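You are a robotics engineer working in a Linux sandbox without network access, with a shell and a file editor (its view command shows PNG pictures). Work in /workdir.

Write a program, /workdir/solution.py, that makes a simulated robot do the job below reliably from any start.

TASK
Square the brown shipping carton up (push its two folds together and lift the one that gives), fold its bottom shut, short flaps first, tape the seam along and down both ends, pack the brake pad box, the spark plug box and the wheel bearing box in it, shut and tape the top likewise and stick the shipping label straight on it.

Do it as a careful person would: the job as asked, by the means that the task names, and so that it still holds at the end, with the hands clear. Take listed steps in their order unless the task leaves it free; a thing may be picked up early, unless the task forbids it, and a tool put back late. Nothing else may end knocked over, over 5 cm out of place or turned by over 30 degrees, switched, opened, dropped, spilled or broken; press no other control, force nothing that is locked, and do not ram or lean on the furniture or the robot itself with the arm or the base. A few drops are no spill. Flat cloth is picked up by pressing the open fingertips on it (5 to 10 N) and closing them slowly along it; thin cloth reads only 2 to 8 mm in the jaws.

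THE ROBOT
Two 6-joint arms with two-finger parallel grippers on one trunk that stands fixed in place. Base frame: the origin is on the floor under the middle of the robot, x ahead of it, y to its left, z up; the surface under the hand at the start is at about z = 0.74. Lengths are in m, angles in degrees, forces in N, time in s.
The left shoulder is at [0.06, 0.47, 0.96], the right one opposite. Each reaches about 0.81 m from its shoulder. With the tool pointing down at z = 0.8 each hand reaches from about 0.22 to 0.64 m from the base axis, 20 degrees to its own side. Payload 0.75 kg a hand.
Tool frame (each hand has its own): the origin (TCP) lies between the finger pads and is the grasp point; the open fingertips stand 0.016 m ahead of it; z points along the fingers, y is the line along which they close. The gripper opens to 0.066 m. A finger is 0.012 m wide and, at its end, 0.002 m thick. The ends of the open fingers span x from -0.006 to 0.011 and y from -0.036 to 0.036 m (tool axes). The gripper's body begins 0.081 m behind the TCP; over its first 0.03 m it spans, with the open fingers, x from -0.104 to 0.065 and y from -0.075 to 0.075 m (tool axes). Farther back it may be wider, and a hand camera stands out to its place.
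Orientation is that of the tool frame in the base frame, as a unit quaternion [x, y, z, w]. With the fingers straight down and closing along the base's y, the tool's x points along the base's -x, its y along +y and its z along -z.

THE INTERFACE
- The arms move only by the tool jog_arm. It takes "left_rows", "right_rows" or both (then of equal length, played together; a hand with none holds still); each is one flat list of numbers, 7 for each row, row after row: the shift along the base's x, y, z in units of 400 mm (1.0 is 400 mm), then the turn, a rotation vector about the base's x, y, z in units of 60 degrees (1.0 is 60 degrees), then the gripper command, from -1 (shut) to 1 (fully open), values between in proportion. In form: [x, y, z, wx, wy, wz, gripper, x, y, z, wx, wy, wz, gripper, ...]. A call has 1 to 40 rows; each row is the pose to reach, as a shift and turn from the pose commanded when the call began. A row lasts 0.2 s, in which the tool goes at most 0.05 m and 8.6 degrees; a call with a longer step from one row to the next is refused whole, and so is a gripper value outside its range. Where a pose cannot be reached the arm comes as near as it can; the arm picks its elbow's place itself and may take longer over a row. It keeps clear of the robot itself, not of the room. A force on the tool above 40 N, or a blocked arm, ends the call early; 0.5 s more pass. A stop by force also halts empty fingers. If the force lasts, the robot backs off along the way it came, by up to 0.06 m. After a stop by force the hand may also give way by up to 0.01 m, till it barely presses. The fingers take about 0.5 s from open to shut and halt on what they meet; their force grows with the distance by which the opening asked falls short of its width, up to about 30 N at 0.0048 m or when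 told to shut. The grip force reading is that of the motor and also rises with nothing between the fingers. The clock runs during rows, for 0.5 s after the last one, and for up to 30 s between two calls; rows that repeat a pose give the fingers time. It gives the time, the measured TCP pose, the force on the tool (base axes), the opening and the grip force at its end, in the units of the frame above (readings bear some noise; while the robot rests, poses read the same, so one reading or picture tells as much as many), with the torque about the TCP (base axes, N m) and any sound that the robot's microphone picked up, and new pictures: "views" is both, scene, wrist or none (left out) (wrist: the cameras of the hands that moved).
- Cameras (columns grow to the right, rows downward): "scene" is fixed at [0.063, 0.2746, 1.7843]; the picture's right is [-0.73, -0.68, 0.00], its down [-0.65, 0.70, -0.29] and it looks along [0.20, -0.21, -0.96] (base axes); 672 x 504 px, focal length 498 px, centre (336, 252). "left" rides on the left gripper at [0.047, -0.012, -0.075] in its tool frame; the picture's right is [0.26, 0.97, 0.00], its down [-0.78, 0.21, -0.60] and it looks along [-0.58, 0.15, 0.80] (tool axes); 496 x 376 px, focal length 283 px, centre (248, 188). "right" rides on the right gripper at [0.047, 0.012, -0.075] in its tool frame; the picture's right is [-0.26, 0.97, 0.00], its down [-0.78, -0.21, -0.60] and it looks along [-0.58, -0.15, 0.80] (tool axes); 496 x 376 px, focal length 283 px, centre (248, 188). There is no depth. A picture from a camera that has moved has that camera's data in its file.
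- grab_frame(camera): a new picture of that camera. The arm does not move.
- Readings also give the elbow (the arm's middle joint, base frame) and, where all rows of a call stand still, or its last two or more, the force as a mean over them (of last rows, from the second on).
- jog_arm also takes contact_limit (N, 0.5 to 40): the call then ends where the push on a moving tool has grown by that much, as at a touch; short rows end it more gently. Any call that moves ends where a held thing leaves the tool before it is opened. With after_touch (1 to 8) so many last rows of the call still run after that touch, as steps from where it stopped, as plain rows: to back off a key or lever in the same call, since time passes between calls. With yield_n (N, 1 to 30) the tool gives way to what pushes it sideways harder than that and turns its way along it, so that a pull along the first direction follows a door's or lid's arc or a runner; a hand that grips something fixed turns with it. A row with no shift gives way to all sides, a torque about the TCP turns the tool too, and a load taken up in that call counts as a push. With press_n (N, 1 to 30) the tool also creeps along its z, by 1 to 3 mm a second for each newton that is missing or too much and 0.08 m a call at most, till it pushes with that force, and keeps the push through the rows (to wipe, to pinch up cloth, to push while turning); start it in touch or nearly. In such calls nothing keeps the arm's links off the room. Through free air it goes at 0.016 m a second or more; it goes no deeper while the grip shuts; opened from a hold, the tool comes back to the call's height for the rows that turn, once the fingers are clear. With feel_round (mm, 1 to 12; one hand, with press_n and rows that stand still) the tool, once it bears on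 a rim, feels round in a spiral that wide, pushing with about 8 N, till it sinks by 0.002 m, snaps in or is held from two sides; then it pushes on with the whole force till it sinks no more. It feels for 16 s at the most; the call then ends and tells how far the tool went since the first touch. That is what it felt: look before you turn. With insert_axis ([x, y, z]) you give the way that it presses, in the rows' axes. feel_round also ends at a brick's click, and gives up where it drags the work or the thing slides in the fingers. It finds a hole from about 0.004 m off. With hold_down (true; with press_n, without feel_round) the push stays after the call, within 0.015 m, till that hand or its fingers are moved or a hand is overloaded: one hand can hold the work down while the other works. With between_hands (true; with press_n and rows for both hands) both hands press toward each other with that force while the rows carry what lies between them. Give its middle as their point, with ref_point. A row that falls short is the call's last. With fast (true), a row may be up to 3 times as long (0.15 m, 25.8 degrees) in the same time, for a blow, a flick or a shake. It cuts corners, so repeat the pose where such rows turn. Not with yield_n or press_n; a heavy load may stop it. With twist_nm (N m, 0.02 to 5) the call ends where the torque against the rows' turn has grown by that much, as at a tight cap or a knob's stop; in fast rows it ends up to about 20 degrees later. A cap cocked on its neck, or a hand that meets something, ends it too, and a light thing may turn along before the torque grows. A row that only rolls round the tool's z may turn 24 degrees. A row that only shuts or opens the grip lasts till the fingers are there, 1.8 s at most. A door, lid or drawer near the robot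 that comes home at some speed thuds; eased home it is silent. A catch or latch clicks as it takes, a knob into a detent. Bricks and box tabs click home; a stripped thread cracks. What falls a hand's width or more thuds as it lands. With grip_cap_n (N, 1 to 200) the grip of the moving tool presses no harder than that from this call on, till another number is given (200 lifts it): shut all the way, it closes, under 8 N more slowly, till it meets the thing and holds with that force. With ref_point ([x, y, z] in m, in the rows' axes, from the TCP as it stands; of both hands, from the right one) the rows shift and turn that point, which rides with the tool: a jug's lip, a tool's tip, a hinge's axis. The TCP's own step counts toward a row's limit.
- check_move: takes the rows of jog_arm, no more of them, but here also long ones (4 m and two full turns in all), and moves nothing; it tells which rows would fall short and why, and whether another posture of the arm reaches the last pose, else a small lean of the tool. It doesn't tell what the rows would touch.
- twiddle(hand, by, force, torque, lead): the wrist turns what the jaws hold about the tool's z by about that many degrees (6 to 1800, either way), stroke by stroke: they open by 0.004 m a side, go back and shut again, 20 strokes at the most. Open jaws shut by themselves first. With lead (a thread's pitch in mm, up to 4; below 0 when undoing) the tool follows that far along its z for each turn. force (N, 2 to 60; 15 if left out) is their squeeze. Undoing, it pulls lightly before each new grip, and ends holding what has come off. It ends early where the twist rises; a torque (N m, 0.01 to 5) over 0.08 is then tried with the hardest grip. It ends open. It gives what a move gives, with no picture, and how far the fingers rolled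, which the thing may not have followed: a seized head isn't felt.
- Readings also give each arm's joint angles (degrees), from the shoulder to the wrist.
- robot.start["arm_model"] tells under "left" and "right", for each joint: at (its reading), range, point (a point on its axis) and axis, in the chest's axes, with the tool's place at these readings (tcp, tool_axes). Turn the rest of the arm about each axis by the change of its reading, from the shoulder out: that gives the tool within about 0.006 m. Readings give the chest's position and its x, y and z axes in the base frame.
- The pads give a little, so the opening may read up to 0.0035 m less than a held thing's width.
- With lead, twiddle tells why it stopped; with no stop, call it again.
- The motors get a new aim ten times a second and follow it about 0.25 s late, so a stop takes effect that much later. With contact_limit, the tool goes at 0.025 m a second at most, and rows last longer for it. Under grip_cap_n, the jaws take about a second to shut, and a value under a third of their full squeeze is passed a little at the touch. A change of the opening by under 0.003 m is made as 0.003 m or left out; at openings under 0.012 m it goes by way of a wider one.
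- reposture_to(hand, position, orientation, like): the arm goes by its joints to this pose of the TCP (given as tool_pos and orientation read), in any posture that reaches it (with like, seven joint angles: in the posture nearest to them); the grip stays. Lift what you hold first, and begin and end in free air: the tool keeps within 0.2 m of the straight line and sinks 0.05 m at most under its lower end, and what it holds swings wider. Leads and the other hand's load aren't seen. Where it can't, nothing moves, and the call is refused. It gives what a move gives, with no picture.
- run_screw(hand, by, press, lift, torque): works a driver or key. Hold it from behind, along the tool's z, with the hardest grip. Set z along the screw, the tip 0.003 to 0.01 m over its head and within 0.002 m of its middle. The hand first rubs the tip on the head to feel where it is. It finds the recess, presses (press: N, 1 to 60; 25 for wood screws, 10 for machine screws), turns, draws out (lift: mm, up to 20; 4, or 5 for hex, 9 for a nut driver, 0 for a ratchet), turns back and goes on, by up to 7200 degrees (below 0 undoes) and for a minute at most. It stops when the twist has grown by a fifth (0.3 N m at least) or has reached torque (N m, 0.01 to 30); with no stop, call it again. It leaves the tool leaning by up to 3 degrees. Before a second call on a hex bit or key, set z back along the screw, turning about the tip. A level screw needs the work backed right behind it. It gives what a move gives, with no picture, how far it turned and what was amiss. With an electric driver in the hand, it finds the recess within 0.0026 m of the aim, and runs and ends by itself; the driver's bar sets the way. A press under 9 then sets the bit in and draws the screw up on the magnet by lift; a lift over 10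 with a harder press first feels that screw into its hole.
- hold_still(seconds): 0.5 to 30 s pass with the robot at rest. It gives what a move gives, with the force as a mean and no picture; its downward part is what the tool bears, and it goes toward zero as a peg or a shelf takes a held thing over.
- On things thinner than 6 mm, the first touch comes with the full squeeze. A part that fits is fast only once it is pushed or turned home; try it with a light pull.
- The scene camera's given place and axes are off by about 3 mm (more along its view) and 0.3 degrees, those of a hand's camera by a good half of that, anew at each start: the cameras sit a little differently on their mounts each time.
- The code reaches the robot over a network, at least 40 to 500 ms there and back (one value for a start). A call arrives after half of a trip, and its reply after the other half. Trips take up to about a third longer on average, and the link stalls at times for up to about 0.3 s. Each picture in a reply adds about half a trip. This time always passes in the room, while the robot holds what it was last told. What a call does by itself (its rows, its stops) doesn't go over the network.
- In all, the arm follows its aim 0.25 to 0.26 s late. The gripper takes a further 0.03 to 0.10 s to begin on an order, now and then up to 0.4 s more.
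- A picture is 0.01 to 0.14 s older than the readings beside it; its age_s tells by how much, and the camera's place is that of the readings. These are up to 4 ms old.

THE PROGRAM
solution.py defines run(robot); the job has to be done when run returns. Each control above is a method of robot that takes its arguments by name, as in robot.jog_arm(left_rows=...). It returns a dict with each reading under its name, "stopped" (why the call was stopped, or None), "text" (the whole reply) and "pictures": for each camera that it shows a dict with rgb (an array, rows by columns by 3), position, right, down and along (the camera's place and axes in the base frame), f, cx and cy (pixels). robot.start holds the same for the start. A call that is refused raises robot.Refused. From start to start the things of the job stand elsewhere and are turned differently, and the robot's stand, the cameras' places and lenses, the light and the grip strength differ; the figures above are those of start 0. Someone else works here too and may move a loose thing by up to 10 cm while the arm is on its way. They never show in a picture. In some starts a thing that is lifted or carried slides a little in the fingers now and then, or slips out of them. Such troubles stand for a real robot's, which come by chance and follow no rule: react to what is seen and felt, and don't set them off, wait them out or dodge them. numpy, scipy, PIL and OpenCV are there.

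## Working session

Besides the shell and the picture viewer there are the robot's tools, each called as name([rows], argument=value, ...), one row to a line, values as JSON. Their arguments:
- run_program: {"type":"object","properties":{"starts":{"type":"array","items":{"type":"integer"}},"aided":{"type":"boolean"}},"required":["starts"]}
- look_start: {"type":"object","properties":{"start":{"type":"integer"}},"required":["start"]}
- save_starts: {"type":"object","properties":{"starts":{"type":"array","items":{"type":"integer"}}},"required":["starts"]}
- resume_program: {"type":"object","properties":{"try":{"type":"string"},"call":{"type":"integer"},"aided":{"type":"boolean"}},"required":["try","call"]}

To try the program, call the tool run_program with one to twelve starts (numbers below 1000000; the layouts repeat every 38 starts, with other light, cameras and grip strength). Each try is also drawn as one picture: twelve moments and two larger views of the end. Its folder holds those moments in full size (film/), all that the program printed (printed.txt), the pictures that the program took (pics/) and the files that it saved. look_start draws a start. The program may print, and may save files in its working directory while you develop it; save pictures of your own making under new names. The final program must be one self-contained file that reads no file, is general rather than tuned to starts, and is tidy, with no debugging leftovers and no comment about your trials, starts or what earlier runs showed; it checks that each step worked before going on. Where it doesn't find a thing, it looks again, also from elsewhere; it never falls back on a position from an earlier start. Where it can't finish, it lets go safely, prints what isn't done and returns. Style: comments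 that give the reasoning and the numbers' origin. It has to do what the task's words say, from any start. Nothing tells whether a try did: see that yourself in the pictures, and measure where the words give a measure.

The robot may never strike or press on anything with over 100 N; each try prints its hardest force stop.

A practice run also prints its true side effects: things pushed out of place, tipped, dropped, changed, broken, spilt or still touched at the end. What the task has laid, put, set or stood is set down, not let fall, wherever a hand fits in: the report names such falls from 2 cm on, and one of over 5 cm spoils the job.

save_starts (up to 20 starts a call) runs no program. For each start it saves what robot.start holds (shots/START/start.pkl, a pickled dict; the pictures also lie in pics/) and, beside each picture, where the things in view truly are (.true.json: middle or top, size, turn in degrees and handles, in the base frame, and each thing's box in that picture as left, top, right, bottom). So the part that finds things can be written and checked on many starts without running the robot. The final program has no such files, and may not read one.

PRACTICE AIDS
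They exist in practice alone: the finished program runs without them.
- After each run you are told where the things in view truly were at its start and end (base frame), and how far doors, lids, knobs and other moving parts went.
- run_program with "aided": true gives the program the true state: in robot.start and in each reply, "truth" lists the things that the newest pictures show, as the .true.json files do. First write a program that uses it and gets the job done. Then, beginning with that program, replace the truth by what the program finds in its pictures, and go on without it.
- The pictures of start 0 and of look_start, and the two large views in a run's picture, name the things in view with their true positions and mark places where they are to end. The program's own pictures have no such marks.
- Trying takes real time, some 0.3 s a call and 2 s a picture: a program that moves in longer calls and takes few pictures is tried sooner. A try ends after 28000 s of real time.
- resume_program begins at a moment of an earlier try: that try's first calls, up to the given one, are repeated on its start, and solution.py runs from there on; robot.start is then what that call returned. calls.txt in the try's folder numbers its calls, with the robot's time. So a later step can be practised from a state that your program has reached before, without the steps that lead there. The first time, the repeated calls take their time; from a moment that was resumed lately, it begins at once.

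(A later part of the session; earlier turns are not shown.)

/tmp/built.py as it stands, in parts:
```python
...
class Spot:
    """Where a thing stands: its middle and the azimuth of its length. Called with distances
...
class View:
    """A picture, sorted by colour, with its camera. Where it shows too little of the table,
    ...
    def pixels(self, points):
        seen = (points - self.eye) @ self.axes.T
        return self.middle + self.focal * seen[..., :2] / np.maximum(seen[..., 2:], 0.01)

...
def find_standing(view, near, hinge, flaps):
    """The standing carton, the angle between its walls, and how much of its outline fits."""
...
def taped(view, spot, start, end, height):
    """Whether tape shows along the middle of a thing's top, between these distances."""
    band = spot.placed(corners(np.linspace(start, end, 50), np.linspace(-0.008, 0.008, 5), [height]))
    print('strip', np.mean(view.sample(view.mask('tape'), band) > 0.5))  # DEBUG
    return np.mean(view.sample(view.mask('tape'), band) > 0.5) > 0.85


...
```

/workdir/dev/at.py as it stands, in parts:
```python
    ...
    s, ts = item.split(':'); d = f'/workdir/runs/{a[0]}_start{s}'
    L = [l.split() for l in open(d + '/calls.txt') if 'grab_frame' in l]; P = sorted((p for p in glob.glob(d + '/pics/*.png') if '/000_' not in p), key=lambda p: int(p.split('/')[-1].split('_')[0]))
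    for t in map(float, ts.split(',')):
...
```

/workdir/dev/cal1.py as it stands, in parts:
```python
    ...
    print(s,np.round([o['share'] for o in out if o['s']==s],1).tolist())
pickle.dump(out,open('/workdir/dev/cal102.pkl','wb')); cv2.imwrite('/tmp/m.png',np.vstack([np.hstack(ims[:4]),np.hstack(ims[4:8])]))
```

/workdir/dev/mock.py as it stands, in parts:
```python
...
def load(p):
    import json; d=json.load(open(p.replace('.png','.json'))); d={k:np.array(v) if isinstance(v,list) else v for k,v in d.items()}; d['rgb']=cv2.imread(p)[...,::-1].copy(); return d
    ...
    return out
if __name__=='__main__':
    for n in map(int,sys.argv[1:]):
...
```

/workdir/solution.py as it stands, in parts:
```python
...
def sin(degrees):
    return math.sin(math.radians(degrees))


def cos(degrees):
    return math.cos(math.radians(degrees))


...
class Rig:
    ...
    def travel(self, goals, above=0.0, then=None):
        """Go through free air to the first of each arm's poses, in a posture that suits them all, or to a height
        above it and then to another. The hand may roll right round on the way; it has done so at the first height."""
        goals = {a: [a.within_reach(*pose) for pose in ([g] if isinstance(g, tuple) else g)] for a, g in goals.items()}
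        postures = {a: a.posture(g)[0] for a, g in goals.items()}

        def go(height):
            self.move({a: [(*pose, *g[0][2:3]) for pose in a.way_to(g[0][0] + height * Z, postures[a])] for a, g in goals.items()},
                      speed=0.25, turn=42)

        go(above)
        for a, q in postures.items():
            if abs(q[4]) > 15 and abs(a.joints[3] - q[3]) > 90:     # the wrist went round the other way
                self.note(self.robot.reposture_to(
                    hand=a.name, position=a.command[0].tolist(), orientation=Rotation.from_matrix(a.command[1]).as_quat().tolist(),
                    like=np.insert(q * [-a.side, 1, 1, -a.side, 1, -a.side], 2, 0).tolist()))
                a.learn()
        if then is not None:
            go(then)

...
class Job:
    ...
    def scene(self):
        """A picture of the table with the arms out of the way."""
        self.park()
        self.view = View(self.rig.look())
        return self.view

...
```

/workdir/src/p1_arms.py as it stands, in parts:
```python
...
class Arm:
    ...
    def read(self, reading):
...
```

run_program(starts=[1026,1027,1028,1029,1030,1031,1032,1033,1034,1035,1036,1037])

```text
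start 1026: the program ran to its end; ended at 1307 s after 553 calls; force stops 0; side effects: none; picture: runs/107_start1026/film.png
truly, at the start (base frame, m): brake pad box middle [0.339, 0.373, 0.755], turned 102.0 degrees; brown shipping carton inside top [0.262, 0.083, 0.828], turned -59.0 degrees; spark plug box middle [0.229, 0.303, 0.752], turned -72.0 degrees; wheel bearing box middle [0.249, -0.267, 0.752], turned -99.0 degrees; shipping label middle [0.52, 0.364, 0.815], turned -82.0 degrees; brown shipping carton back bottom flap middle [0.307, -0.088, 0.752], turned to 0.0 degrees (shut 90.0, open 0.0); brown shipping carton back wall middle [0.388, -0.04, 0.752], turned to 178.0 degrees (shut 90.0, open 0.0); brown shipping carton front bottom flap middle [0.22, 0.058, 0.742], turned to 0.0 degrees (shut 90.0, open 0.0); brown shipping carton left top flap middle [0.36, 0.182, 0.749], turned to 0.0 degrees (shut 90.0, open 0.0); brown shipping carton left bottom flap middle [0.206, 0.09, 0.749], turned to 0.0 degrees (shut 90.0, open 0.0); brown shipping carton left wall middle [0.283, 0.136, 0.749], turned to 2.0 degrees (shut 90.0, open 0.0); label feeder middle [0.546, 0.367, 0.777], turned -82.0 degrees; brown shipping carton front top flap middle [0.381, 0.154, 0.742], turned to 0.0 degrees (shut 90.0, open 0.0); brown shipping carton back top flap middle [0.468, 0.008, 0.752], turned to 0.0 degrees (shut 90.0, open 0.0); red tape gun middle [0.389, -0.254, 0.769], turned 22.0 degrees
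truly, at the end (base frame, m): shipping label middle [0.367, 0.029, 0.845], turned -112.0 degrees
truly, parts that move: brown shipping carton back bottom flap turns from 90 (shut) to 0 (open) degrees: 0 at the start, -4.3 to 90.4 on the way, 90.1 at the end; brown shipping carton back wall turns from 90 (shut) to 0 (open) degrees: 178 at the start, 45 to 178 on the way, 92 at the end; brown shipping carton front bottom flap turns from 90 (shut) to 0 (open) degrees: 0 at the start, -5.5 to 90.4 on the way, 90 at the end; brown shipping carton left top flap turns from 90 (shut) to 0 (open) degrees: 0 at the start, 0 to 152.7 on the way, 93.1 at the end; brown shipping carton left bottom flap turns from 90 (shut) to 0 (open) degrees: 0 at the start, 0 to 152.8 on the way, 89.8 at the end; brown shipping carton left wall turns from 90 (shut) to 0 (open) degrees: 2 at the start, 2 to 135 on the way, 88 at the end; brown shipping carton front top flap turns from 90 (shut) to 0 (open) degrees: 0 at the start, -5.8 to 90.4 on the way, 90.2 at the end; brown shipping carton back top flap turns from 90 (shut) to 0 (open) degrees: 0 at the start, -0.5 to 90.4 on the way, 90.3 at the end
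All done.

start 1027: the program ran to its end; ended at 1426 s after 572 calls; force stops 0; side effects: none; picture: runs/107_start1027/film.png
truly, at the start (base frame, m): brown shipping carton middle [0.358, 0.055, 0.742], turned -90.0 degrees; brake pad box middle [0.321, 0.306, 0.755], turned 114.0 degrees; brown shipping carton inside top [0.313, 0.055, 0.828], turned -90.0 degrees; spark plug box middle [0.223, 0.28, 0.752], turned -94.0 degrees; wheel bearing box middle [0.223, -0.34, 0.752], turned -84.0 degrees; shipping label middle [0.443, 0.305, 0.815], turned -90.0 degrees; brown shipping carton back wall middle [0.358, -0.115, 0.752], turned to 178.0 degrees (shut 90.0, open 0.0); brown shipping carton back bottom flap middle [0.264, -0.115, 0.752], turned to 0.0 degrees (shut 90.0, open 0.0); brown shipping carton back top flap middle [0.452, -0.115, 0.752], turned to 0.0 degrees (shut 90.0, open 0.0); brown shipping carton left wall middle [0.358, 0.09, 0.749], turned to 2.0 degrees (shut 90.0, open 0.0); label feeder middle [0.469, 0.305, 0.777], turned -90.0 degrees; brown shipping carton front bottom flap middle [0.264, 0.055, 0.742], turned to 0.0 degrees (shut 90.0, open 0.0); brown shipping carton front top flap middle [0.452, 0.055, 0.742], turned to 0.0 degrees (shut 90.0, open 0.0); brown shipping carton left bottom flap middle [0.268, 0.09, 0.749], turned to 0.0 degrees (shut 90.0, open 0.0); brown shipping carton left top flap middle [0.448, 0.09, 0.749], turned to 0.0 degrees (shut 90.0, open 0.0); red tape gun middle [0.382, -0.381, 0.769], turned 10.0 degrees
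truly, at the end (base frame, m): brown shipping carton middle [0.337, -0.09, 0.792], turned 161.0 degrees; shipping label middle [0.371, 0.034, 0.845], turned -109.0 degrees; red tape gun middle [0.413, -0.383, 0.769], turned 8.0 degrees
truly, parts that move: brown shipping carton back wall turns from 90 (shut) to 0 (open) degrees: 178 at the start, 45 to 178 on the way, 92.2 at the end; brown shipping carton back bottom flap turns from 90 (shut) to 0 (open) degrees: 0 at the start, -2.5 to 90.4 on the way, 90 at the end; brown shipping carton back top flap turns from 90 (shut) to 0 (open) degrees: 0 at the start, -1.5 to 90.4 on the way, 90.3 at the end; brown shipping carton left wall turns from 90 (shut) to 0 (open) degrees: 2 at the start, 2 to 135 on the way, 87.9 at the end; brown shipping carton front bottom flap turns from 90 (shut) to 0 (open) degrees: 0 at the start, -3.6 to 90.4 on the way, 90 at the end; brown shipping carton front top flap turns from 90 (shut) to 0 (open) degrees: 0 at the start, -1.4 to 90.4 on the way, 90.3 at the end; brown shipping carton left bottom flap turns from 90 (shut) to 0 (open) degrees: 0 at the start, 0 to 153.4 on the way, 89.7 at the end; brown shipping carton left top flap turns from 90 (shut) to 0 (open) degrees: 0 at the start, 0 to 153.4 on the way, 93.6 at the end
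All done.

start 1028: the program ran to its end; ended at 1321 s after 574 calls; force stops 0; side effects: none; picture: runs/107_start1028/film.png
truly, at the start (base frame, m): brown shipping carton middle [0.414, 0.14, 0.742], turned -73.0 degrees; brake pad box middle [0.331, 0.478, 0.755], turned 15.0 degrees; brown shipping carton inside top [0.371, 0.127, 0.828], turned -73.0 degrees; spark plug box middle [0.379, 0.335, 0.752], turned -84.0 degrees; wheel bearing box middle [0.352, -0.208, 0.752], turned -86.0 degrees; shipping label middle [0.582, 0.318, 0.815], turned -74.0 degrees; brown shipping carton back bottom flap middle [0.374, -0.05, 0.752], turned to 0.0 degrees (shut 90.0, open 0.0); brown shipping carton front bottom flap middle [0.324, 0.112, 0.742], turned to 0.0 degrees (shut 90.0, open 0.0); brown shipping carton left bottom flap middle [0.318, 0.147, 0.749], turned to 0.0 degrees (shut 90.0, open 0.0); brown shipping carton back wall middle [0.464, -0.023, 0.752], turned to 178.0 degrees (shut 90.0, open 0.0); brown shipping carton left wall middle [0.404, 0.173, 0.749], turned to 2.0 degrees (shut 90.0, open 0.0); brown shipping carton left top flap middle [0.49, 0.2, 0.749], turned to 0.0 degrees (shut 90.0, open 0.0); label feeder middle [0.607, 0.325, 0.777], turned -74.0 degrees; brown shipping carton front top flap middle [0.504, 0.167, 0.742], turned to 0.0 degrees (shut 90.0, open 0.0); brown shipping carton back top flap middle [0.554, 0.005, 0.752], turned to 0.0 degrees (shut 90.0, open 0.0); red tape gun middle [0.433, -0.31, 0.769], turned 10.0 degrees
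truly, at the end (base frame, m): brown shipping carton middle [0.327, -0.089, 0.792], turned 161.0 degrees; shipping label middle [0.363, 0.034, 0.845], turned -109.0 degrees
truly, parts that move: brown shipping carton back bottom flap turns from 90 (shut) to 0 (open) degrees: 0 at the start, -0.8 to 90.5 on the way, 90 at the end; brown shipping carton front bottom flap turns from 90 (shut) to 0 (open) degrees: 0 at the start, -1.5 to 90.4 on the way, 90 at the end; brown shipping carton left bottom flap turns from 90 (shut) to 0 (open) degrees: 0 at the start, 0 to 154.5 on the way, 89.7 at the end; brown shipping carton back wall turns from 90 (shut) to 0 (open) degrees: 178 at the start, 45 to 178 on the way, 92.2 at the end; brown shipping carton left wall turns from 90 (shut) to 0 (open) degrees: 2 at the start, 2 to 135 on the way, 87.8 at the end; brown shipping carton left top flap turns from 90 (shut) to 0 (open) degrees: 0 at the start, 0 to 153.6 on the way, 93.7 at the end; brown shipping carton front top flap turns from 90 (shut) to 0 (open) degrees: 0 at the start, -3.1 to 90.4 on the way, 90.3 at the end; brown shipping carton back top flap turns from 90 (shut) to 0 (open) degrees: 0 at the start, -0.1 to 90.4 on the way, 90.3 at the end
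Trying to pack the spark plug box: stopped in row 8 (left hand): the force on the tool changed by as much as was asked; the commanded pose now lies on the row's line, as far along as the tool got.
All done.

start 1029: the program ran to its end; ended at 1515 s after 564 calls; force stops 0; side effects: none; picture: runs/107_start1029/film.png
truly, at the start (base frame, m): brake pad box middle [0.388, 0.351, 0.755], turned -105.0 degrees; brown shipping carton inside top [0.301, 0.112, 0.828], turned -74.0 degrees; spark plug box middle [0.284, 0.379, 0.752], turned -124.0 degrees; wheel bearing box middle [0.393, -0.192, 0.752], turned -75.0 degrees; shipping label middle [0.483, 0.412, 0.815], turned -86.0 degrees; brown shipping carton back bottom flap middle [0.301, -0.065, 0.752], turned to 0.0 degrees (shut 90.0, open 0.0); brown shipping carton back wall middle [0.391, -0.039, 0.752], turned to 178.0 degrees (shut 90.0, open 0.0); brown shipping carton front bottom flap middle [0.253, 0.098, 0.742], turned to 0.0 degrees (shut 90.0, open 0.0); brown shipping carton left bottom flap middle [0.247, 0.133, 0.749], turned to 0.0 degrees (shut 90.0, open 0.0); label feeder middle [0.509, 0.414, 0.777], turned -86.0 degrees; brown shipping carton left wall middle [0.334, 0.158, 0.749], turned to 2.0 degrees (shut 90.0, open 0.0); brown shipping carton back top flap middle [0.481, -0.012, 0.752], turned to 0.0 degrees (shut 90.0, open 0.0); brown shipping carton front top flap middle [0.434, 0.151, 0.742], turned to 0.0 degrees (shut 90.0, open 0.0); brown shipping carton left top flap middle [0.42, 0.183, 0.749], turned to 0.0 degrees (shut 90.0, open 0.0)
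truly, at the end (base frame, m): shipping label middle [0.361, 0.034, 0.845], turned -107.0 degrees; label feeder middle [0.509, 0.414, 0.777], turned -86.0 degrees
truly, parts that move: brown shipping carton back bottom flap turns from 90 (shut) to 0 (open) degrees: 0 at the start, -2.7 to 90.5 on the way, 90.2 at the end; brown shipping carton back wall turns from 90 (shut) to 0 (open) degrees: 178 at the start, 45 to 178 on the way, 92.3 at the end; brown shipping carton front bottom flap turns from 90 (shut) to 0 (open) degrees: 0 at the start, -4.4 to 90.5 on the way, 90 at the end; brown shipping carton left bottom flap turns from 90 (shut) to 0 (open) degrees: 0 at the start, 0 to 154.7 on the way, 89.7 at the end; brown shipping carton left wall turns from 90 (shut) to 0 (open) degrees: 2 at the start, 2 to 135 on the way, 87.7 at the end; brown shipping carton back top flap turns from 90 (shut) to 0 (open) degrees: 0 at the start, -0.9 to 90.4 on the way, 90.3 at the end; brown shipping carton front top flap turns from 90 (shut) to 0 (open) degrees: 0 at the start, -1.5 to 90.4 on the way, 90.3 at the end; brown shipping carton left top flap turns from 90 (shut) to 0 (open) degrees: 0 at the start, 0 to 154.3 on the way, 94.2 at the end
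All done.

start 1030: the program ran to its end; ended at 1485 s after 533 calls; force stops 0; side effects: none; picture: runs/107_start1030/film.png
truly, at the start (base frame, m): brown shipping carton middle [0.408, 0.005, 0.742], turned -90.0 degrees; brake pad box middle [0.39, 0.344, 0.755], turned -141.0 degrees; brown shipping carton inside top [0.363, 0.005, 0.828], turned -90.0 degrees; spark plug box middle [0.311, 0.182, 0.752], turned -171.0 degrees; wheel bearing box middle [0.273, -0.39, 0.752], turned -84.0 degrees; shipping label middle [0.493, 0.255, 0.815], turned -90.0 degrees; brown shipping carton back bottom flap middle [0.314, -0.165, 0.752], turned to 0.0 degrees (shut 90.0, open 0.0); brown shipping carton back wall middle [0.408, -0.165, 0.752], turned to 178.0 degrees (shut 90.0, open 0.0); label feeder middle [0.519, 0.255, 0.777], turned -90.0 degrees; brown shipping carton front bottom flap middle [0.314, 0.005, 0.742], turned to 0.0 degrees (shut 90.0, open 0.0); brown shipping carton back top flap middle [0.502, -0.165, 0.752], turned to 0.0 degrees (shut 90.0, open 0.0); brown shipping carton left bottom flap middle [0.318, 0.04, 0.749], turned to 0.0 degrees (shut 90.0, open 0.0); brown shipping carton left wall middle [0.408, 0.04, 0.749], turned to 2.0 degrees (shut 90.0, open 0.0); brown shipping carton front top flap middle [0.502, 0.005, 0.742], turned to 0.0 degrees (shut 90.0, open 0.0); brown shipping carton left top flap middle [0.498, 0.04, 0.749], turned to 0.0 degrees (shut 90.0, open 0.0); red tape gun middle [0.432, -0.431, 0.769], turned 10.0 degrees
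truly, at the end (base frame, m): shipping label middle [0.363, 0.025, 0.845], turned -108.0 degrees; red tape gun middle [0.434, -0.43, 0.769], turned 11.0 degrees
truly, parts that move: brown shipping carton back bottom flap turns from 90 (shut) to 0 (open) degrees: 0 at the start, 0 to 90.3 on the way, 90 at the end; brown shipping carton back wall turns from 90 (shut) to 0 (open) degrees: 178 at the start, 45 to 178 on the way, 92.2 at the end; brown shipping carton front bottom flap turns from 90 (shut) to 0 (open) degrees: 0 at the start, -1.5 to 90.4 on the way, 90 at the end; brown shipping carton back top flap turns from 90 (shut) to 0 (open) degrees: 0 at the start, -2.1 to 90.4 on the way, 90.3 at the end; brown shipping carton left bottom flap turns from 90 (shut) to 0 (open) degrees: 0 at the start, 0 to 154.2 on the way, 89.7 at the end; brown shipping carton left wall turns from 90 (shut) to 0 (open) degrees: 2 at the start, 2 to 135 on the way, 87.8 at the end; brown shipping carton front top flap turns from 90 (shut) to 0 (open) degrees: 0 at the start, -2.9 to 90.4 on the way, 90.3 at the end; brown shipping carton left top flap turns from 90 (shut) to 0 (open) degrees: 0 at the start, -1.5 to 153.5 on the way, 93.7 at the end
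All done.

start 1031: the program ran to its end; ended at 1408 s after 577 calls; force stops 0; side effects: none; picture: runs/107_start1031/film.png
truly, at the start (base frame, m): brake pad box middle [0.388, 0.237, 0.755], turned -174.0 degrees; brown shipping carton inside top [0.362, 0.008, 0.828], turned -79.0 degrees; spark plug box middle [0.445, 0.405, 0.752], turned -175.0 degrees; wheel bearing box middle [0.268, -0.285, 0.752], turned -103.0 degrees; shipping label middle [0.564, 0.279, 0.815], turned -98.0 degrees; brown shipping carton left bottom flap middle [0.311, 0.034, 0.749], turned to 0.0 degrees (shut 90.0, open 0.0); brown shipping carton front bottom flap middle [0.314, -0.001, 0.742], turned to 0.0 degrees (shut 90.0, open 0.0); label feeder middle [0.59, 0.276, 0.777], turned -98.0 degrees; brown shipping carton left wall middle [0.399, 0.051, 0.749], turned to 2.0 degrees (shut 90.0, open 0.0); brown shipping carton back bottom flap middle [0.346, -0.168, 0.752], turned to 0.0 degrees (shut 90.0, open 0.0); brown shipping carton back wall middle [0.438, -0.15, 0.752], turned to 178.0 degrees (shut 90.0, open 0.0); brown shipping carton left top flap middle [0.488, 0.068, 0.749], turned to 0.0 degrees (shut 90.0, open 0.0); brown shipping carton front top flap middle [0.498, 0.035, 0.742], turned to 0.0 degrees (shut 90.0, open 0.0); brown shipping carton back top flap middle [0.53, -0.132, 0.752], turned to 0.0 degrees (shut 90.0, open 0.0)
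truly, at the end (base frame, m): brown shipping carton middle [0.32, -0.089, 0.792], turned 161.0 degrees; shipping label middle [0.356, 0.035, 0.845], turned -109.0 degrees; red tape gun middle [0.421, -0.425, 0.769], turned 19.0 degrees
truly, parts that move: brown shipping carton left bottom flap turns from 90 (shut) to 0 (open) degrees: 0 at the start, 0 to 154 on the way, 89.7 at the end; brown shipping carton front bottom flap turns from 90 (shut) to 0 (open) degrees: 0 at the start, -3.3 to 90.4 on the way, 90 at the end; brown shipping carton left wall turns from 90 (shut) to 0 (open) degrees: 2 at the start, 2 to 135 on the way, 87.8 at the end; brown shipping carton back bottom flap turns from 90 (shut) to 0 (open) degrees: 0 at the start, -2.5 to 90.4 on the way, 90 at the end; brown shipping carton back wall turns from 90 (shut) to 0 (open) degrees: 178 at the start, 45 to 178 on the way, 92.2 at the end; brown shipping carton left top flap turns from 90 (shut) to 0 (open) degrees: 0 at the start, 0 to 153.8 on the way, 93.8 at the end; brown shipping carton front top flap turns from 90 (shut) to 0 (open) degrees: 0 at the start, -0.9 to 90.4 on the way, 90.3 at the end; brown shipping carton back top flap turns from 90 (shut) to 0 (open) degrees: 0 at the start, -1.5 to 90.4 on the way, 90.3 at the end
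Trying to pack the wheel bearing box: stopped in row 8 (right hand): the held thing left the tool; the commanded pose is now the measured one.
All done.

start 1032: the program ran to its end; ended at 1402 s after 563 calls; force stops 0; side effects: none; picture: runs/107_start1032/film.png
truly, at the start (base frame, m): brown shipping carton middle [0.431, 0.153, 0.742], turned -81.0 degrees; brake pad box middle [0.403, 0.4, 0.755], turned -114.0 degrees; brown shipping carton inside top [0.387, 0.146, 0.828], turned -81.0 degrees; spark plug box middle [0.28, 0.401, 0.752], turned -78.0 degrees; wheel bearing box middle [0.276, -0.197, 0.752], turned -74.0 degrees; shipping label middle [0.559, 0.395, 0.815], turned -121.0 degrees; brown shipping carton back bottom flap middle [0.365, -0.029, 0.752], turned to 0.0 degrees (shut 90.0, open 0.0); brown shipping carton front bottom flap middle [0.339, 0.139, 0.742], turned to 0.0 degrees (shut 90.0, open 0.0); brown shipping carton left bottom flap middle [0.337, 0.174, 0.749], turned to 0.0 degrees (shut 90.0, open 0.0); brown shipping carton back wall middle [0.458, -0.015, 0.752], turned to 178.0 degrees (shut 90.0, open 0.0); brown shipping carton left wall middle [0.426, 0.188, 0.749], turned to 2.0 degrees (shut 90.0, open 0.0); label feeder middle [0.581, 0.382, 0.777], turned -121.0 degrees; brown shipping carton back top flap middle [0.55, 0.0, 0.752], turned to 0.0 degrees (shut 90.0, open 0.0); brown shipping carton front top flap middle [0.524, 0.168, 0.742], turned to 0.0 degrees (shut 90.0, open 0.0); brown shipping carton left top flap middle [0.515, 0.202, 0.749], turned to 0.0 degrees (shut 90.0, open 0.0); red tape gun middle [0.433, -0.255, 0.769], turned 12.0 degrees
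truly, at the end (base frame, m): shipping label middle [0.359, 0.017, 0.845], turned -112.0 degrees
truly, parts that move: brown shipping carton back bottom flap turns from 90 (shut) to 0 (open) degrees: 0 at the start, -1.5 to 90.4 on the way, 90 at the end; brown shipping carton front bottom flap turns from 90 (shut) to 0 (open) degrees: 0 at the start, -2.4 to 90.4 on the way, 90 at the end; brown shipping carton left bottom flap turns from 90 (shut) to 0 (open) degrees: 0 at the start, 0 to 153.9 on the way, 89.7 at the end; brown shipping carton back wall turns from 90 (shut) to 0 (open) degrees: 178 at the start, 45 to 178 on the way, 92.2 at the end; brown shipping carton left wall turns from 90 (shut) to 0 (open) degrees: 2 at the start, 2 to 135 on the way, 87.8 at the end; brown shipping carton back top flap turns from 90 (shut) to 0 (open) degrees: 0 at the start, -0.4 to 90.4 on the way, 90.3 at the end; brown shipping carton front top flap turns from 90 (shut) to 0 (open) degrees: 0 at the start, -6.1 to 90.4 on the way, 90.2 at the end; brown shipping carton left top flap turns from 90 (shut) to 0 (open) degrees: 0 at the start, 0 to 150.5 on the way, 91.8 at the end
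All done.

start 1033: the program ran to its end; ended at 1373 s after 562 calls; force stops 0; side effects: none; picture: runs/107_start1033/film.png
truly, at the start (base frame, m): brown shipping carton middle [0.458, 0.055, 0.742], turned -90.0 degrees; brake pad box middle [0.442, 0.303, 0.755], turned 40.0 degrees; brown shipping carton inside top [0.413, 0.055, 0.828], turned -90.0 degrees; spark plug box middle [0.332, 0.224, 0.752], turned 38.0 degrees; wheel bearing box middle [0.323, -0.34, 0.752], turned -84.0 degrees; shipping label middle [0.543, 0.305, 0.815], turned -90.0 degrees; label feeder middle [0.569, 0.305, 0.777], turned -90.0 degrees; brown shipping carton back bottom flap middle [0.364, -0.115, 0.752], turned to 0.0 degrees (shut 90.0, open 0.0); brown shipping carton front bottom flap middle [0.364, 0.055, 0.742], turned to 0.0 degrees (shut 90.0, open 0.0); brown shipping carton left bottom flap middle [0.368, 0.09, 0.749], turned to 0.0 degrees (shut 90.0, open 0.0); brown shipping carton back wall middle [0.458, -0.115, 0.752], turned to 178.0 degrees (shut 90.0, open 0.0); brown shipping carton left wall middle [0.458, 0.09, 0.749], turned to 2.0 degrees (shut 90.0, open 0.0); brown shipping carton left top flap middle [0.548, 0.09, 0.749], turned to 0.0 degrees (shut 90.0, open 0.0); brown shipping carton front top flap middle [0.552, 0.055, 0.742], turned to 0.0 degrees (shut 90.0, open 0.0); brown shipping carton back top flap middle [0.552, -0.115, 0.752], turned to 0.0 degrees (shut 90.0, open 0.0)
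truly, at the end (base frame, m): brown shipping carton middle [0.331, -0.09, 0.792], turned 161.0 degrees; shipping label middle [0.367, 0.035, 0.845], turned -109.0 degrees
truly, parts that move: brown shipping carton back bottom flap turns from 90 (shut) to 0 (open) degrees: 0 at the start, -2.1 to 90.4 on the way, 90 at the end; brown shipping carton front bottom flap turns from 90 (shut) to 0 (open) degrees: 0 at the start, -3.5 to 90.4 on the way, 90 at the end; brown shipping carton left bottom flap turns from 90 (shut) to 0 (open) degrees: 0 at the start, 0 to 154.2 on the way, 89.7 at the end; brown shipping carton back wall turns from 90 (shut) to 0 (open) degrees: 178 at the start, 45 to 178 on the way, 92.2 at the end; brown shipping carton left wall turns from 90 (shut) to 0 (open) degrees: 2 at the start, 2 to 135 on the way, 87.8 at the end; brown shipping carton left top flap turns from 90 (shut) to 0 (open) degrees: 0 at the start, 0 to 153.9 on the way, 93.9 at the end; brown shipping carton front top flap turns from 90 (shut) to 0 (open) degrees: 0 at the start, -0.5 to 90.4 on the way, 90.3 at the end; brown shipping carton back top flap turns from 90 (shut) to 0 (open) degrees: 0 at the start, -0.8 to 90.4 on the way, 90.3 at the end
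Trying to pack the spark plug box: the hand missed the box.
All done.

start 1034: the program ran to its end; ended at 1483 s after 599 calls; force stops 0; side effects: none; picture: runs/107_start1034/film.png
truly, at the start (base frame, m): brown shipping carton middle [0.458, 0.105, 0.742], turned -90.0 degrees; brake pad box middle [0.38, 0.299, 0.755], turned 151.0 degrees; brown shipping carton inside top [0.413, 0.105, 0.828], turned -90.0 degrees; spark plug box middle [0.537, 0.257, 0.752], turned 174.0 degrees; wheel bearing box middle [0.323, -0.29, 0.752], turned -84.0 degrees; shipping label middle [0.543, 0.355, 0.815], turned -90.0 degrees; brown shipping carton back bottom flap middle [0.364, -0.065, 0.752], turned to 0.0 degrees (shut 90.0, open 0.0); brown shipping carton back wall middle [0.458, -0.065, 0.752], turned to 178.0 degrees (shut 90.0, open 0.0); brown shipping carton front bottom flap middle [0.364, 0.105, 0.742], turned to 0.0 degrees (shut 90.0, open 0.0); brown shipping carton left bottom flap middle [0.368, 0.14, 0.749], turned to 0.0 degrees (shut 90.0, open 0.0); brown shipping carton back top flap middle [0.552, -0.065, 0.752], turned to 0.0 degrees (shut 90.0, open 0.0); brown shipping carton left wall middle [0.458, 0.14, 0.749], turned to 2.0 degrees (shut 90.0, open 0.0); label feeder middle [0.569, 0.355, 0.777], turned -90.0 degrees; brown shipping carton front top flap middle [0.552, 0.105, 0.742], turned to 0.0 degrees (shut 90.0, open 0.0); brown shipping carton left top flap middle [0.548, 0.14, 0.749], turned to 0.0 degrees (shut 90.0, open 0.0); red tape gun middle [0.482, -0.331, 0.769], turned 10.0 degrees
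truly, at the end (base frame, m): brown shipping carton middle [0.331, -0.088, 0.792], turned 163.0 degrees; shipping label middle [0.359, 0.032, 0.845], turned -108.0 degrees
truly, parts that move: brown shipping carton back bottom flap turns from 90 (shut) to 0 (open) degrees: 0 at the start, -3.9 to 90.4 on the way, 90 at the end; brown shipping carton back wall turns from 90 (shut) to 0 (open) degrees: 178 at the start, 45 to 178 on the way, 92.3 at the end; brown shipping carton front bottom flap turns from 90 (shut) to 0 (open) degrees: 0 at the start, -5.3 to 90.4 on the way, 90 at the end; brown shipping carton left bottom flap turns from 90 (shut) to 0 (open) degrees: 0 at the start, 0 to 155.3 on the way, 89.7 at the end; brown shipping carton back top flap turns from 90 (shut) to 0 (open) degrees: 0 at the start, -0.7 to 90.4 on the way, 90.3 at the end; brown shipping carton left wall turns from 90 (shut) to 0 (open) degrees: 2 at the start, 2 to 135 on the way, 87.7 at the end; brown shipping carton front top flap turns from 90 (shut) to 0 (open) degrees: 0 at the start, -2.8 to 90.4 on the way, 90.3 at the end; brown shipping carton left top flap turns from 90 (shut) to 0 (open) degrees: 0 at the start, 0 to 153.8 on the way, 93.8 at the end
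Trying to tape the bottom: stopped in row 7 (right hand): the held thing left the tool; the commanded pose is now the measured one.
All done.

start 1035: the program ran to its end; ended at 1554 s after 643 calls; force stops 1, the hardest at 42 N; side effects: none; picture: runs/107_start1035/film.png
truly, at the start (base frame, m): brown shipping carton middle [0.363, 0.169, 0.742], turned -78.0 degrees; brake pad box middle [0.427, 0.396, 0.755], turned -38.0 degrees; brown shipping carton inside top [0.32, 0.16, 0.828], turned -78.0 degrees; spark plug box middle [0.311, 0.361, 0.752], turned 68.0 degrees; wheel bearing box middle [0.264, -0.198, 0.752], turned -86.0 degrees; shipping label middle [0.559, 0.378, 0.815], turned -97.0 degrees; brown shipping carton back bottom flap middle [0.306, -0.016, 0.752], turned to 0.0 degrees (shut 90.0, open 0.0); brown shipping carton front bottom flap middle [0.272, 0.15, 0.742], turned to 0.0 degrees (shut 90.0, open 0.0); brown shipping carton back wall middle [0.398, 0.003, 0.752], turned to 178.0 degrees (shut 90.0, open 0.0); brown shipping carton left bottom flap middle [0.268, 0.185, 0.749], turned to 0.0 degrees (shut 90.0, open 0.0); brown shipping carton left wall middle [0.356, 0.203, 0.749], turned to 2.0 degrees (shut 90.0, open 0.0); brown shipping carton back top flap middle [0.49, 0.022, 0.752], turned to 0.0 degrees (shut 90.0, open 0.0); brown shipping carton front top flap middle [0.455, 0.188, 0.742], turned to 0.0 degrees (shut 90.0, open 0.0); brown shipping carton left top flap middle [0.444, 0.222, 0.749], turned to 0.0 degrees (shut 90.0, open 0.0); label feeder middle [0.585, 0.374, 0.777], turned -97.0 degrees; red tape gun middle [0.505, -0.258, 0.769], turned 5.0 degrees
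truly, at the end (base frame, m): shipping label middle [0.362, 0.023, 0.845], turned -112.0 degrees
truly, parts that move: brown shipping carton back bottom flap turns from 90 (shut) to 0 (open) degrees: 0 at the start, -3.8 to 90.4 on the way, 90 at the end; brown shipping carton front bottom flap turns from 90 (shut) to 0 (open) degrees: 0 at the start, -5.1 to 90.4 on the way, 90 at the end; brown shipping carton back wall turns from 90 (shut) to 0 (open) degrees: 178 at the start, 45 to 178 on the way, 92.2 at the end; brown shipping carton left bottom flap turns from 90 (shut) to 0 (open) degrees: 0 at the start, 0 to 152.7 on the way, 89.7 at the end; brown shipping carton left wall turns from 90 (shut) to 0 (open) degrees: 2 at the start, 2 to 135 on the way, 87.8 at the end; brown shipping carton back top flap turns from 90 (shut) to 0 (open) degrees: 0 at the start, -1.3 to 90.4 on the way, 90.3 at the end; brown shipping carton front top flap turns from 90 (shut) to 0 (open) degrees: 0 at the start, -12.8 to 90.4 on the way, 90.3 at the end; brown shipping carton left top flap turns from 90 (shut) to 0 (open) degrees: 0 at the start, 0 to 154.1 on the way, 94 at the end
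Trying to tape the bottom: stopped in row 12 (right hand): the held thing left the tool; the commanded pose is now the measured one.
Trying to tape the bottom: stopped in row 3 (right hand): the force on the tool passed its limit at 42 N (the readings are from after the stop); the commanded pose is now the measured one.
Trying to pack the brake pad box: it is not where it was seen.
Trying to pack the spark plug box: a hand does not get to its place.
All done.

start 1036: the program ran to its end; ended at 1680 s after 647 calls; force stops 0; side effects: none; picture: runs/107_start1036/film.png
truly, at the start (base frame, m): brown shipping carton middle [0.358, 0.055, 0.742], turned -90.0 degrees; brake pad box middle [0.29, 0.387, 0.755], turned 132.0 degrees; brown shipping carton inside top [0.313, 0.055, 0.828], turned -90.0 degrees; spark plug box middle [0.238, 0.231, 0.752], turned -105.0 degrees; wheel bearing box middle [0.223, -0.34, 0.752], turned -84.0 degrees; shipping label middle [0.443, 0.305, 0.815], turned -90.0 degrees; label feeder middle [0.469, 0.305, 0.777], turned -90.0 degrees; brown shipping carton back bottom flap middle [0.264, -0.115, 0.752], turned to 0.0 degrees (shut 90.0, open 0.0); brown shipping carton back wall middle [0.358, -0.115, 0.752], turned to 178.0 degrees (shut 90.0, open 0.0); brown shipping carton front bottom flap middle [0.264, 0.055, 0.742], turned to 0.0 degrees (shut 90.0, open 0.0); brown shipping carton left bottom flap middle [0.268, 0.09, 0.749], turned to 0.0 degrees (shut 90.0, open 0.0); brown shipping carton left wall middle [0.358, 0.09, 0.749], turned to 2.0 degrees (shut 90.0, open 0.0); brown shipping carton back top flap middle [0.452, -0.115, 0.752], turned to 0.0 degrees (shut 90.0, open 0.0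); brown shipping carton front top flap middle [0.452, 0.055, 0.742], turned to 0.0 degrees (shut 90.0, open 0.0); brown shipping carton left top flap middle [0.448, 0.09, 0.749], turned to 0.0 degrees (shut 90.0, open 0.0)
truly, at the end (base frame, m): brown shipping carton middle [0.351, -0.093, 0.792], turned 158.0 degrees; shipping label middle [0.443, 0.305, 0.815], turned -90.0 degrees; red tape gun middle [0.422, -0.467, 0.786], turned 12.0 degrees
truly, parts that move: brown shipping carton back bottom flap turns from 90 (shut) to 0 (open) degrees: 0 at the start, -3.8 to 90.4 on the way, 90 at the end; brown shipping carton back wall turns from 90 (shut) to 0 (open) degrees: 178 at the start, 45 to 178 on the way, 92.3 at the end; brown shipping carton front bottom flap turns from 90 (shut) to 0 (open) degrees: 0 at the start, -5.7 to 90.4 on the way, 90 at the end; brown shipping carton left bottom flap turns from 90 (shut) to 0 (open) degrees: 0 at the start, 0 to 153.2 on the way, 89.7 at the end; brown shipping carton left wall turns from 90 (shut) to 0 (open) degrees: 2 at the start, 2 to 135 on the way, 87.7 at the end; brown shipping carton back top flap turns from 90 (shut) to 0 (open) degrees: 0 at the start, -0.5 to 90.3 on the way, 90.3 at the end; brown shipping carton front top flap turns from 90 (shut) to 0 (open) degrees: 0 at the start, -1.2 to 90.4 on the way, 90.4 at the end; brown shipping carton left top flap turns from 90 (shut) to 0 (open) degrees: 0 at the start, 0 to 153.5 on the way, 93.7 at the end
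Trying to tape the bottom: stopped in row 7 (right hand): the held thing left the tool; the commanded pose is now the measured one.
Trying to tape the top: the roller has left the seam.
Trying to tape the top: the roller has left the seam.
Trying to tape the top: stopped in row 7 (right hand): the held thing left the tool; the commanded pose is now the measured one.
Trying to tape the top: it is not where it was seen.
Not done: tape the top; stick the label on.

start 1037: the program ran to its end; ended at 1307 s after 561 calls; force stops 0; side effects: none; picture: runs/107_start1037/film.png
truly, at the start (base frame, m): brown shipping carton middle [0.467, 0.089, 0.742], turned -84.0 degrees; brake pad box middle [0.273, 0.246, 0.755], turned 2.0 degrees; brown shipping carton inside top [0.422, 0.084, 0.828], turned -84.0 degrees; spark plug box middle [0.362, 0.314, 0.752], turned 78.0 degrees; wheel bearing box middle [0.254, -0.192, 0.752], turned -86.0 degrees; shipping label middle [0.523, 0.311, 0.815], turned -73.0 degrees; brown shipping carton back bottom flap middle [0.392, -0.09, 0.752], turned to 0.0 degrees (shut 90.0, open 0.0); brown shipping carton front bottom flap middle [0.373, 0.079, 0.742], turned to 0.0 degrees (shut 90.0, open 0.0); brown shipping carton left bottom flap middle [0.373, 0.115, 0.749], turned to 0.0 degrees (shut 90.0, open 0.0); label feeder middle [0.548, 0.319, 0.777], turned -73.0 degrees; brown shipping carton back wall middle [0.485, -0.08, 0.752], turned to 178.0 degrees (shut 90.0, open 0.0); brown shipping carton left wall middle [0.463, 0.124, 0.749], turned to 2.0 degrees (shut 90.0, open 0.0); brown shipping carton left top flap middle [0.552, 0.134, 0.749], turned to 0.0 degrees (shut 90.0, open 0.0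); brown shipping carton front top flap middle [0.56, 0.099, 0.742], turned to 0.0 degrees (shut 90.0, open 0.0); brown shipping carton back top flap middle [0.578, -0.07, 0.752], turned to 0.0 degrees (shut 90.0, open 0.0); red tape gun middle [0.521, -0.354, 0.769], turned 24.0 degrees
truly, at the end (base frame, m): brown shipping carton middle [0.336, -0.093, 0.792], turned 160.0 degrees; shipping label middle [0.376, 0.027, 0.845], turned -112.0 degrees
truly, parts that move: brown shipping carton back bottom flap turns from 90 (shut) to 0 (open) degrees: 0 at the start, -1.8 to 90.5 on the way, 90 at the end; brown shipping carton front bottom flap turns from 90 (shut) to 0 (open) degrees: 0 at the start, -3.5 to 90.5 on the way, 90.1 at the end; brown shipping carton left bottom flap turns from 90 (shut) to 0 (open) degrees: 0 at the start, 0 to 153.4 on the way, 89.7 at the end; brown shipping carton back wall turns from 90 (shut) to 0 (open) degrees: 178 at the start, 45 to 178 on the way, 92.2 at the end; brown shipping carton left wall turns from 90 (shut) to 0 (open) degrees: 2 at the start, 2 to 135 on the way, 87.8 at the end; brown shipping carton left top flap turns from 90 (shut) to 0 (open) degrees: 0 at the start, 0 to 154.6 on the way, 94.4 at the end; brown shipping carton front top flap turns from 90 (shut) to 0 (open) degrees: 0 at the start, -0.9 to 90.4 on the way, 90.3 at the end; brown shipping carton back top flap turns from 90 (shut) to 0 (open) degrees: 0 at the start, -1.7 to 90.4 on the way, 90.3 at the end
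Trying to pack the spark plug box: stopped in row 4 (left hand): the held thing left the tool; the commanded pose is now the measured one.
All done.
```

```bash
cd /workdir && mkdir -p keep && cp solution.py keep/final_107.py && cp -r src keep/src_107
ls runs/107_start1026/film | head -20; ls runs/107_start1036/pics | tr '\n' ' ' | sed 's/[0-9_a-z]*\.json//g; s/\.png//g' | fold -w 240
cat > dev/ends.py <<'E'
#!/usr/bin/env python3
"""ends.py RUN : the last scene picture of each start, rectified onto the carton's top -> /tmp/m.png"""
import sys, glob, json, cv2, numpy as np
ims = []
for d in sorted(glob.glob(f'/workdir/runs/{sys.argv[1]}_start*')):
    p = sorted(glob.glob(d + '/pics/*scene.png'), key=lambda p: int(p.split('/')[-1].split('_')[0]))[-1]
    im = cv2.imread(p); c = json.load(open(p[:-4] + '.json')); c = c['camera'] if isinstance(c.get('camera'), dict) else c
    u = np.array([np.cos(np.radians(-20)), np.sin(np.radians(-20)), 0]); v = np.array([-u[1], u[0], 0])
    i, j = np.meshgrid(np.arange(300), np.arange(240)); P = np.array([0.35, 0, 0.847]) + (i[..., None] - 160) * 0.0012 * u - (j[..., None] - 130) * 0.0012 * v - c['position']
    z = P @ c['along']; im = cv2.remap(im, (c['cx'] + c['f'] * (P @ c['right']) / z - 0.5).astype('f4'), (c['cy'] + c['f'] * (P @ c['down']) / z - 0.5).astype('f4'), cv2.INTER_CUBIC)
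    cv2.putText(im, d.split('start')[-1], (4, 16), 0, 0.55, (255, 255, 255), 1); ims.append(im)
cols = min(4, len(ims)); ims += [ims[0] * 0] * (-len(ims) % cols)
cv2.imwrite('/tmp/m.png', np.vstack([np.hstack(ims[i:i + cols]) for i in range(0, len(ims), cols)]))
E
python dev/ends.py 107
```

```text
00_0s.png
01_112s.png
02_219s.png
03_361s.png
04_572s.png
05_676s.png
06_809s.png
07_913s.png
08_977s.png
09_1076s.png
10_1229s.png
11_1307s.png
 000_left  000_right  000_scene  003_scene  004_scene  008_left  013_left  018_left  023_left  030_right  035_right  040_right  045_right  049_scene  050_scene  051_scene  054_scene  065_scene  067_scene  113_scene  114_scene  117_scene  13
3_scene  134_scene  136_scene  148_scene  151_scene  161_scene  162_scene  165_scene  179_scene  181_scene  200_scene  201_scene  205_right  223_scene  224_scene  228_right  244_scene  254_left  258_left  291_left  294_left  332_scene  333_
scene  336_scene  358_scene  361_scene  375_scene  376_scene  377_scene  382_left  392_scene  408_scene  409_scene  416_scene  420_left  432_scene  448_scene  449_scene  456_right  469_scene  484_scene  485_scene  487_scene  500_scene  502_
scene  518_scene  519_scene  523_right  537_scene  544_left  549_left  587_scene  588_scene  592_right  605_scene  611_left  615_left  657_scene  658_scene  662_right  677_scene  678_scene  681_right 
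```

View /tmp/m.png

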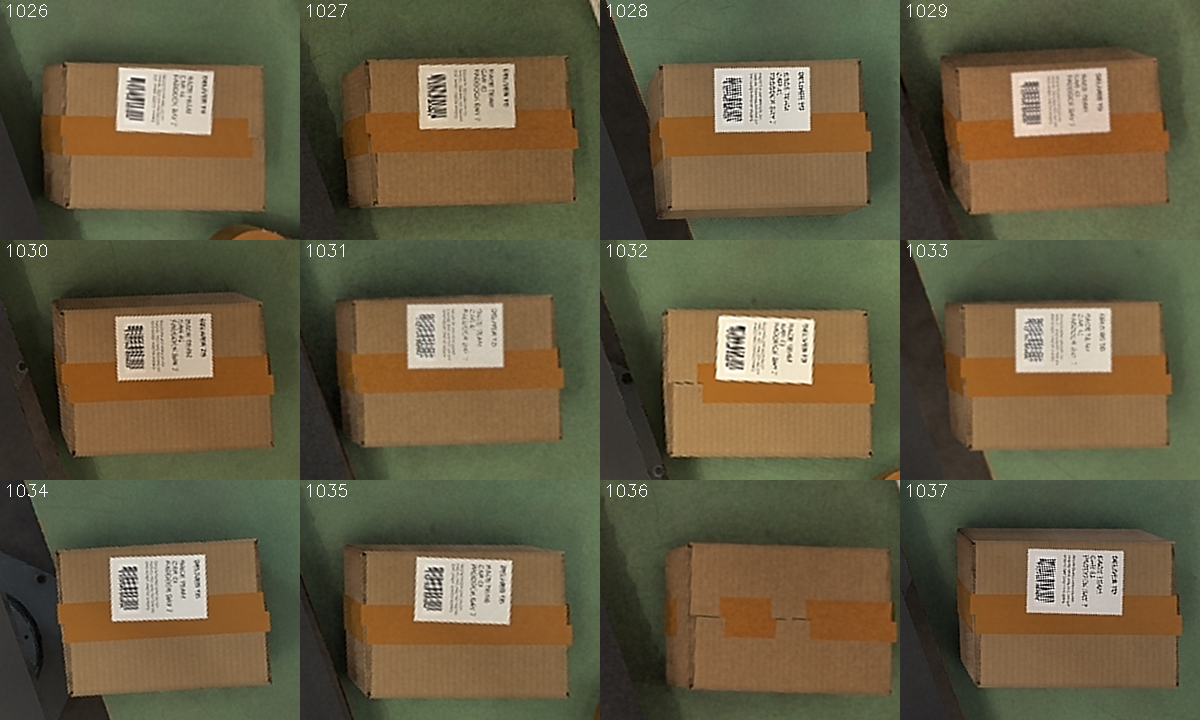

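```bash
cd /workdir
cat > dev/tapes.py <<'E'
#!/usr/bin/env python3
"""tapes.py RUN [starts] : the seam after each taping (bottom, top), rectified -> /tmp/m.png"""
import sys, glob, json, cv2, numpy as np, types
S = types.ModuleType('S'); exec(open('/workdir/keep/final_107.py').read(), S.__dict__)
def load(p):
    c = json.load(open(p[:-4] + '.json')); c = c['camera'] if isinstance(c.get('camera'), dict) else c
    return {**c, 'rgb': cv2.imread(p)[..., ::-1].copy()}
def one(d):
    P = sorted(glob.glob(d + '/pics/*.png'), key=lambda p: int(p.split('/')[-1].split('_')[0])); k = [p.split('_')[-1][0] for p in P]; out = []
    for i in range(20, len(P)):
        if k[i] == 's' and k[i - 1] == 'l' and k[i - 2] == 'l':
            c = load(P[i]); v = S.View(c)
            (spot, _, share), h = max(((S.find_standing(v, S.Spot((0.35, 0), -21), h, S.SHUT), h) for h in ([S.BOTTOM_UP] if not out else [S.BOTTOM_UP, S.UPRIGHT])), key=lambda f: f[0][2])
            a, b = np.meshgrid(np.arange(310), np.arange(84)); Q = spot(0, 0, h + 0.004) + (a[..., None] - 170) * 0.001 * spot.u - (b[..., None] - 46) * 0.001 * spot.v
            px = v.pixels(Q).astype('f4'); im = cv2.remap(c['rgb'][..., ::-1].copy(), px[..., 0], px[..., 1], cv2.INTER_CUBIC)
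            cv2.putText(im, d.split('start')[-1] + ' ' + P[i].split('/')[-1][:3] + (' bottom' if h == S.BOTTOM_UP else ' top'), (64, 13), 0, 0.45, (255, 255, 255), 1); out.append(im)
    return out
if __name__ == '__main__':
    from multiprocessing import Pool
    D = [d for d in sorted(glob.glob(f'/workdir/runs/{sys.argv[1]}_start*')) if len(sys.argv) < 3 or d.split('start')[-1] in sys.argv[2:]]
    ims = sum(Pool(6).map(one, D), []); cols = min(4, len(ims)); ims += [ims[0] * 0] * (-len(ims) % cols)
    cv2.imwrite('/tmp/m.png', np.vstack([np.hstack(ims[i:i + cols]) for i in range(0, len(ims), cols)]))
E
python dev/tapes.py 107
```

```text
(no output)
```

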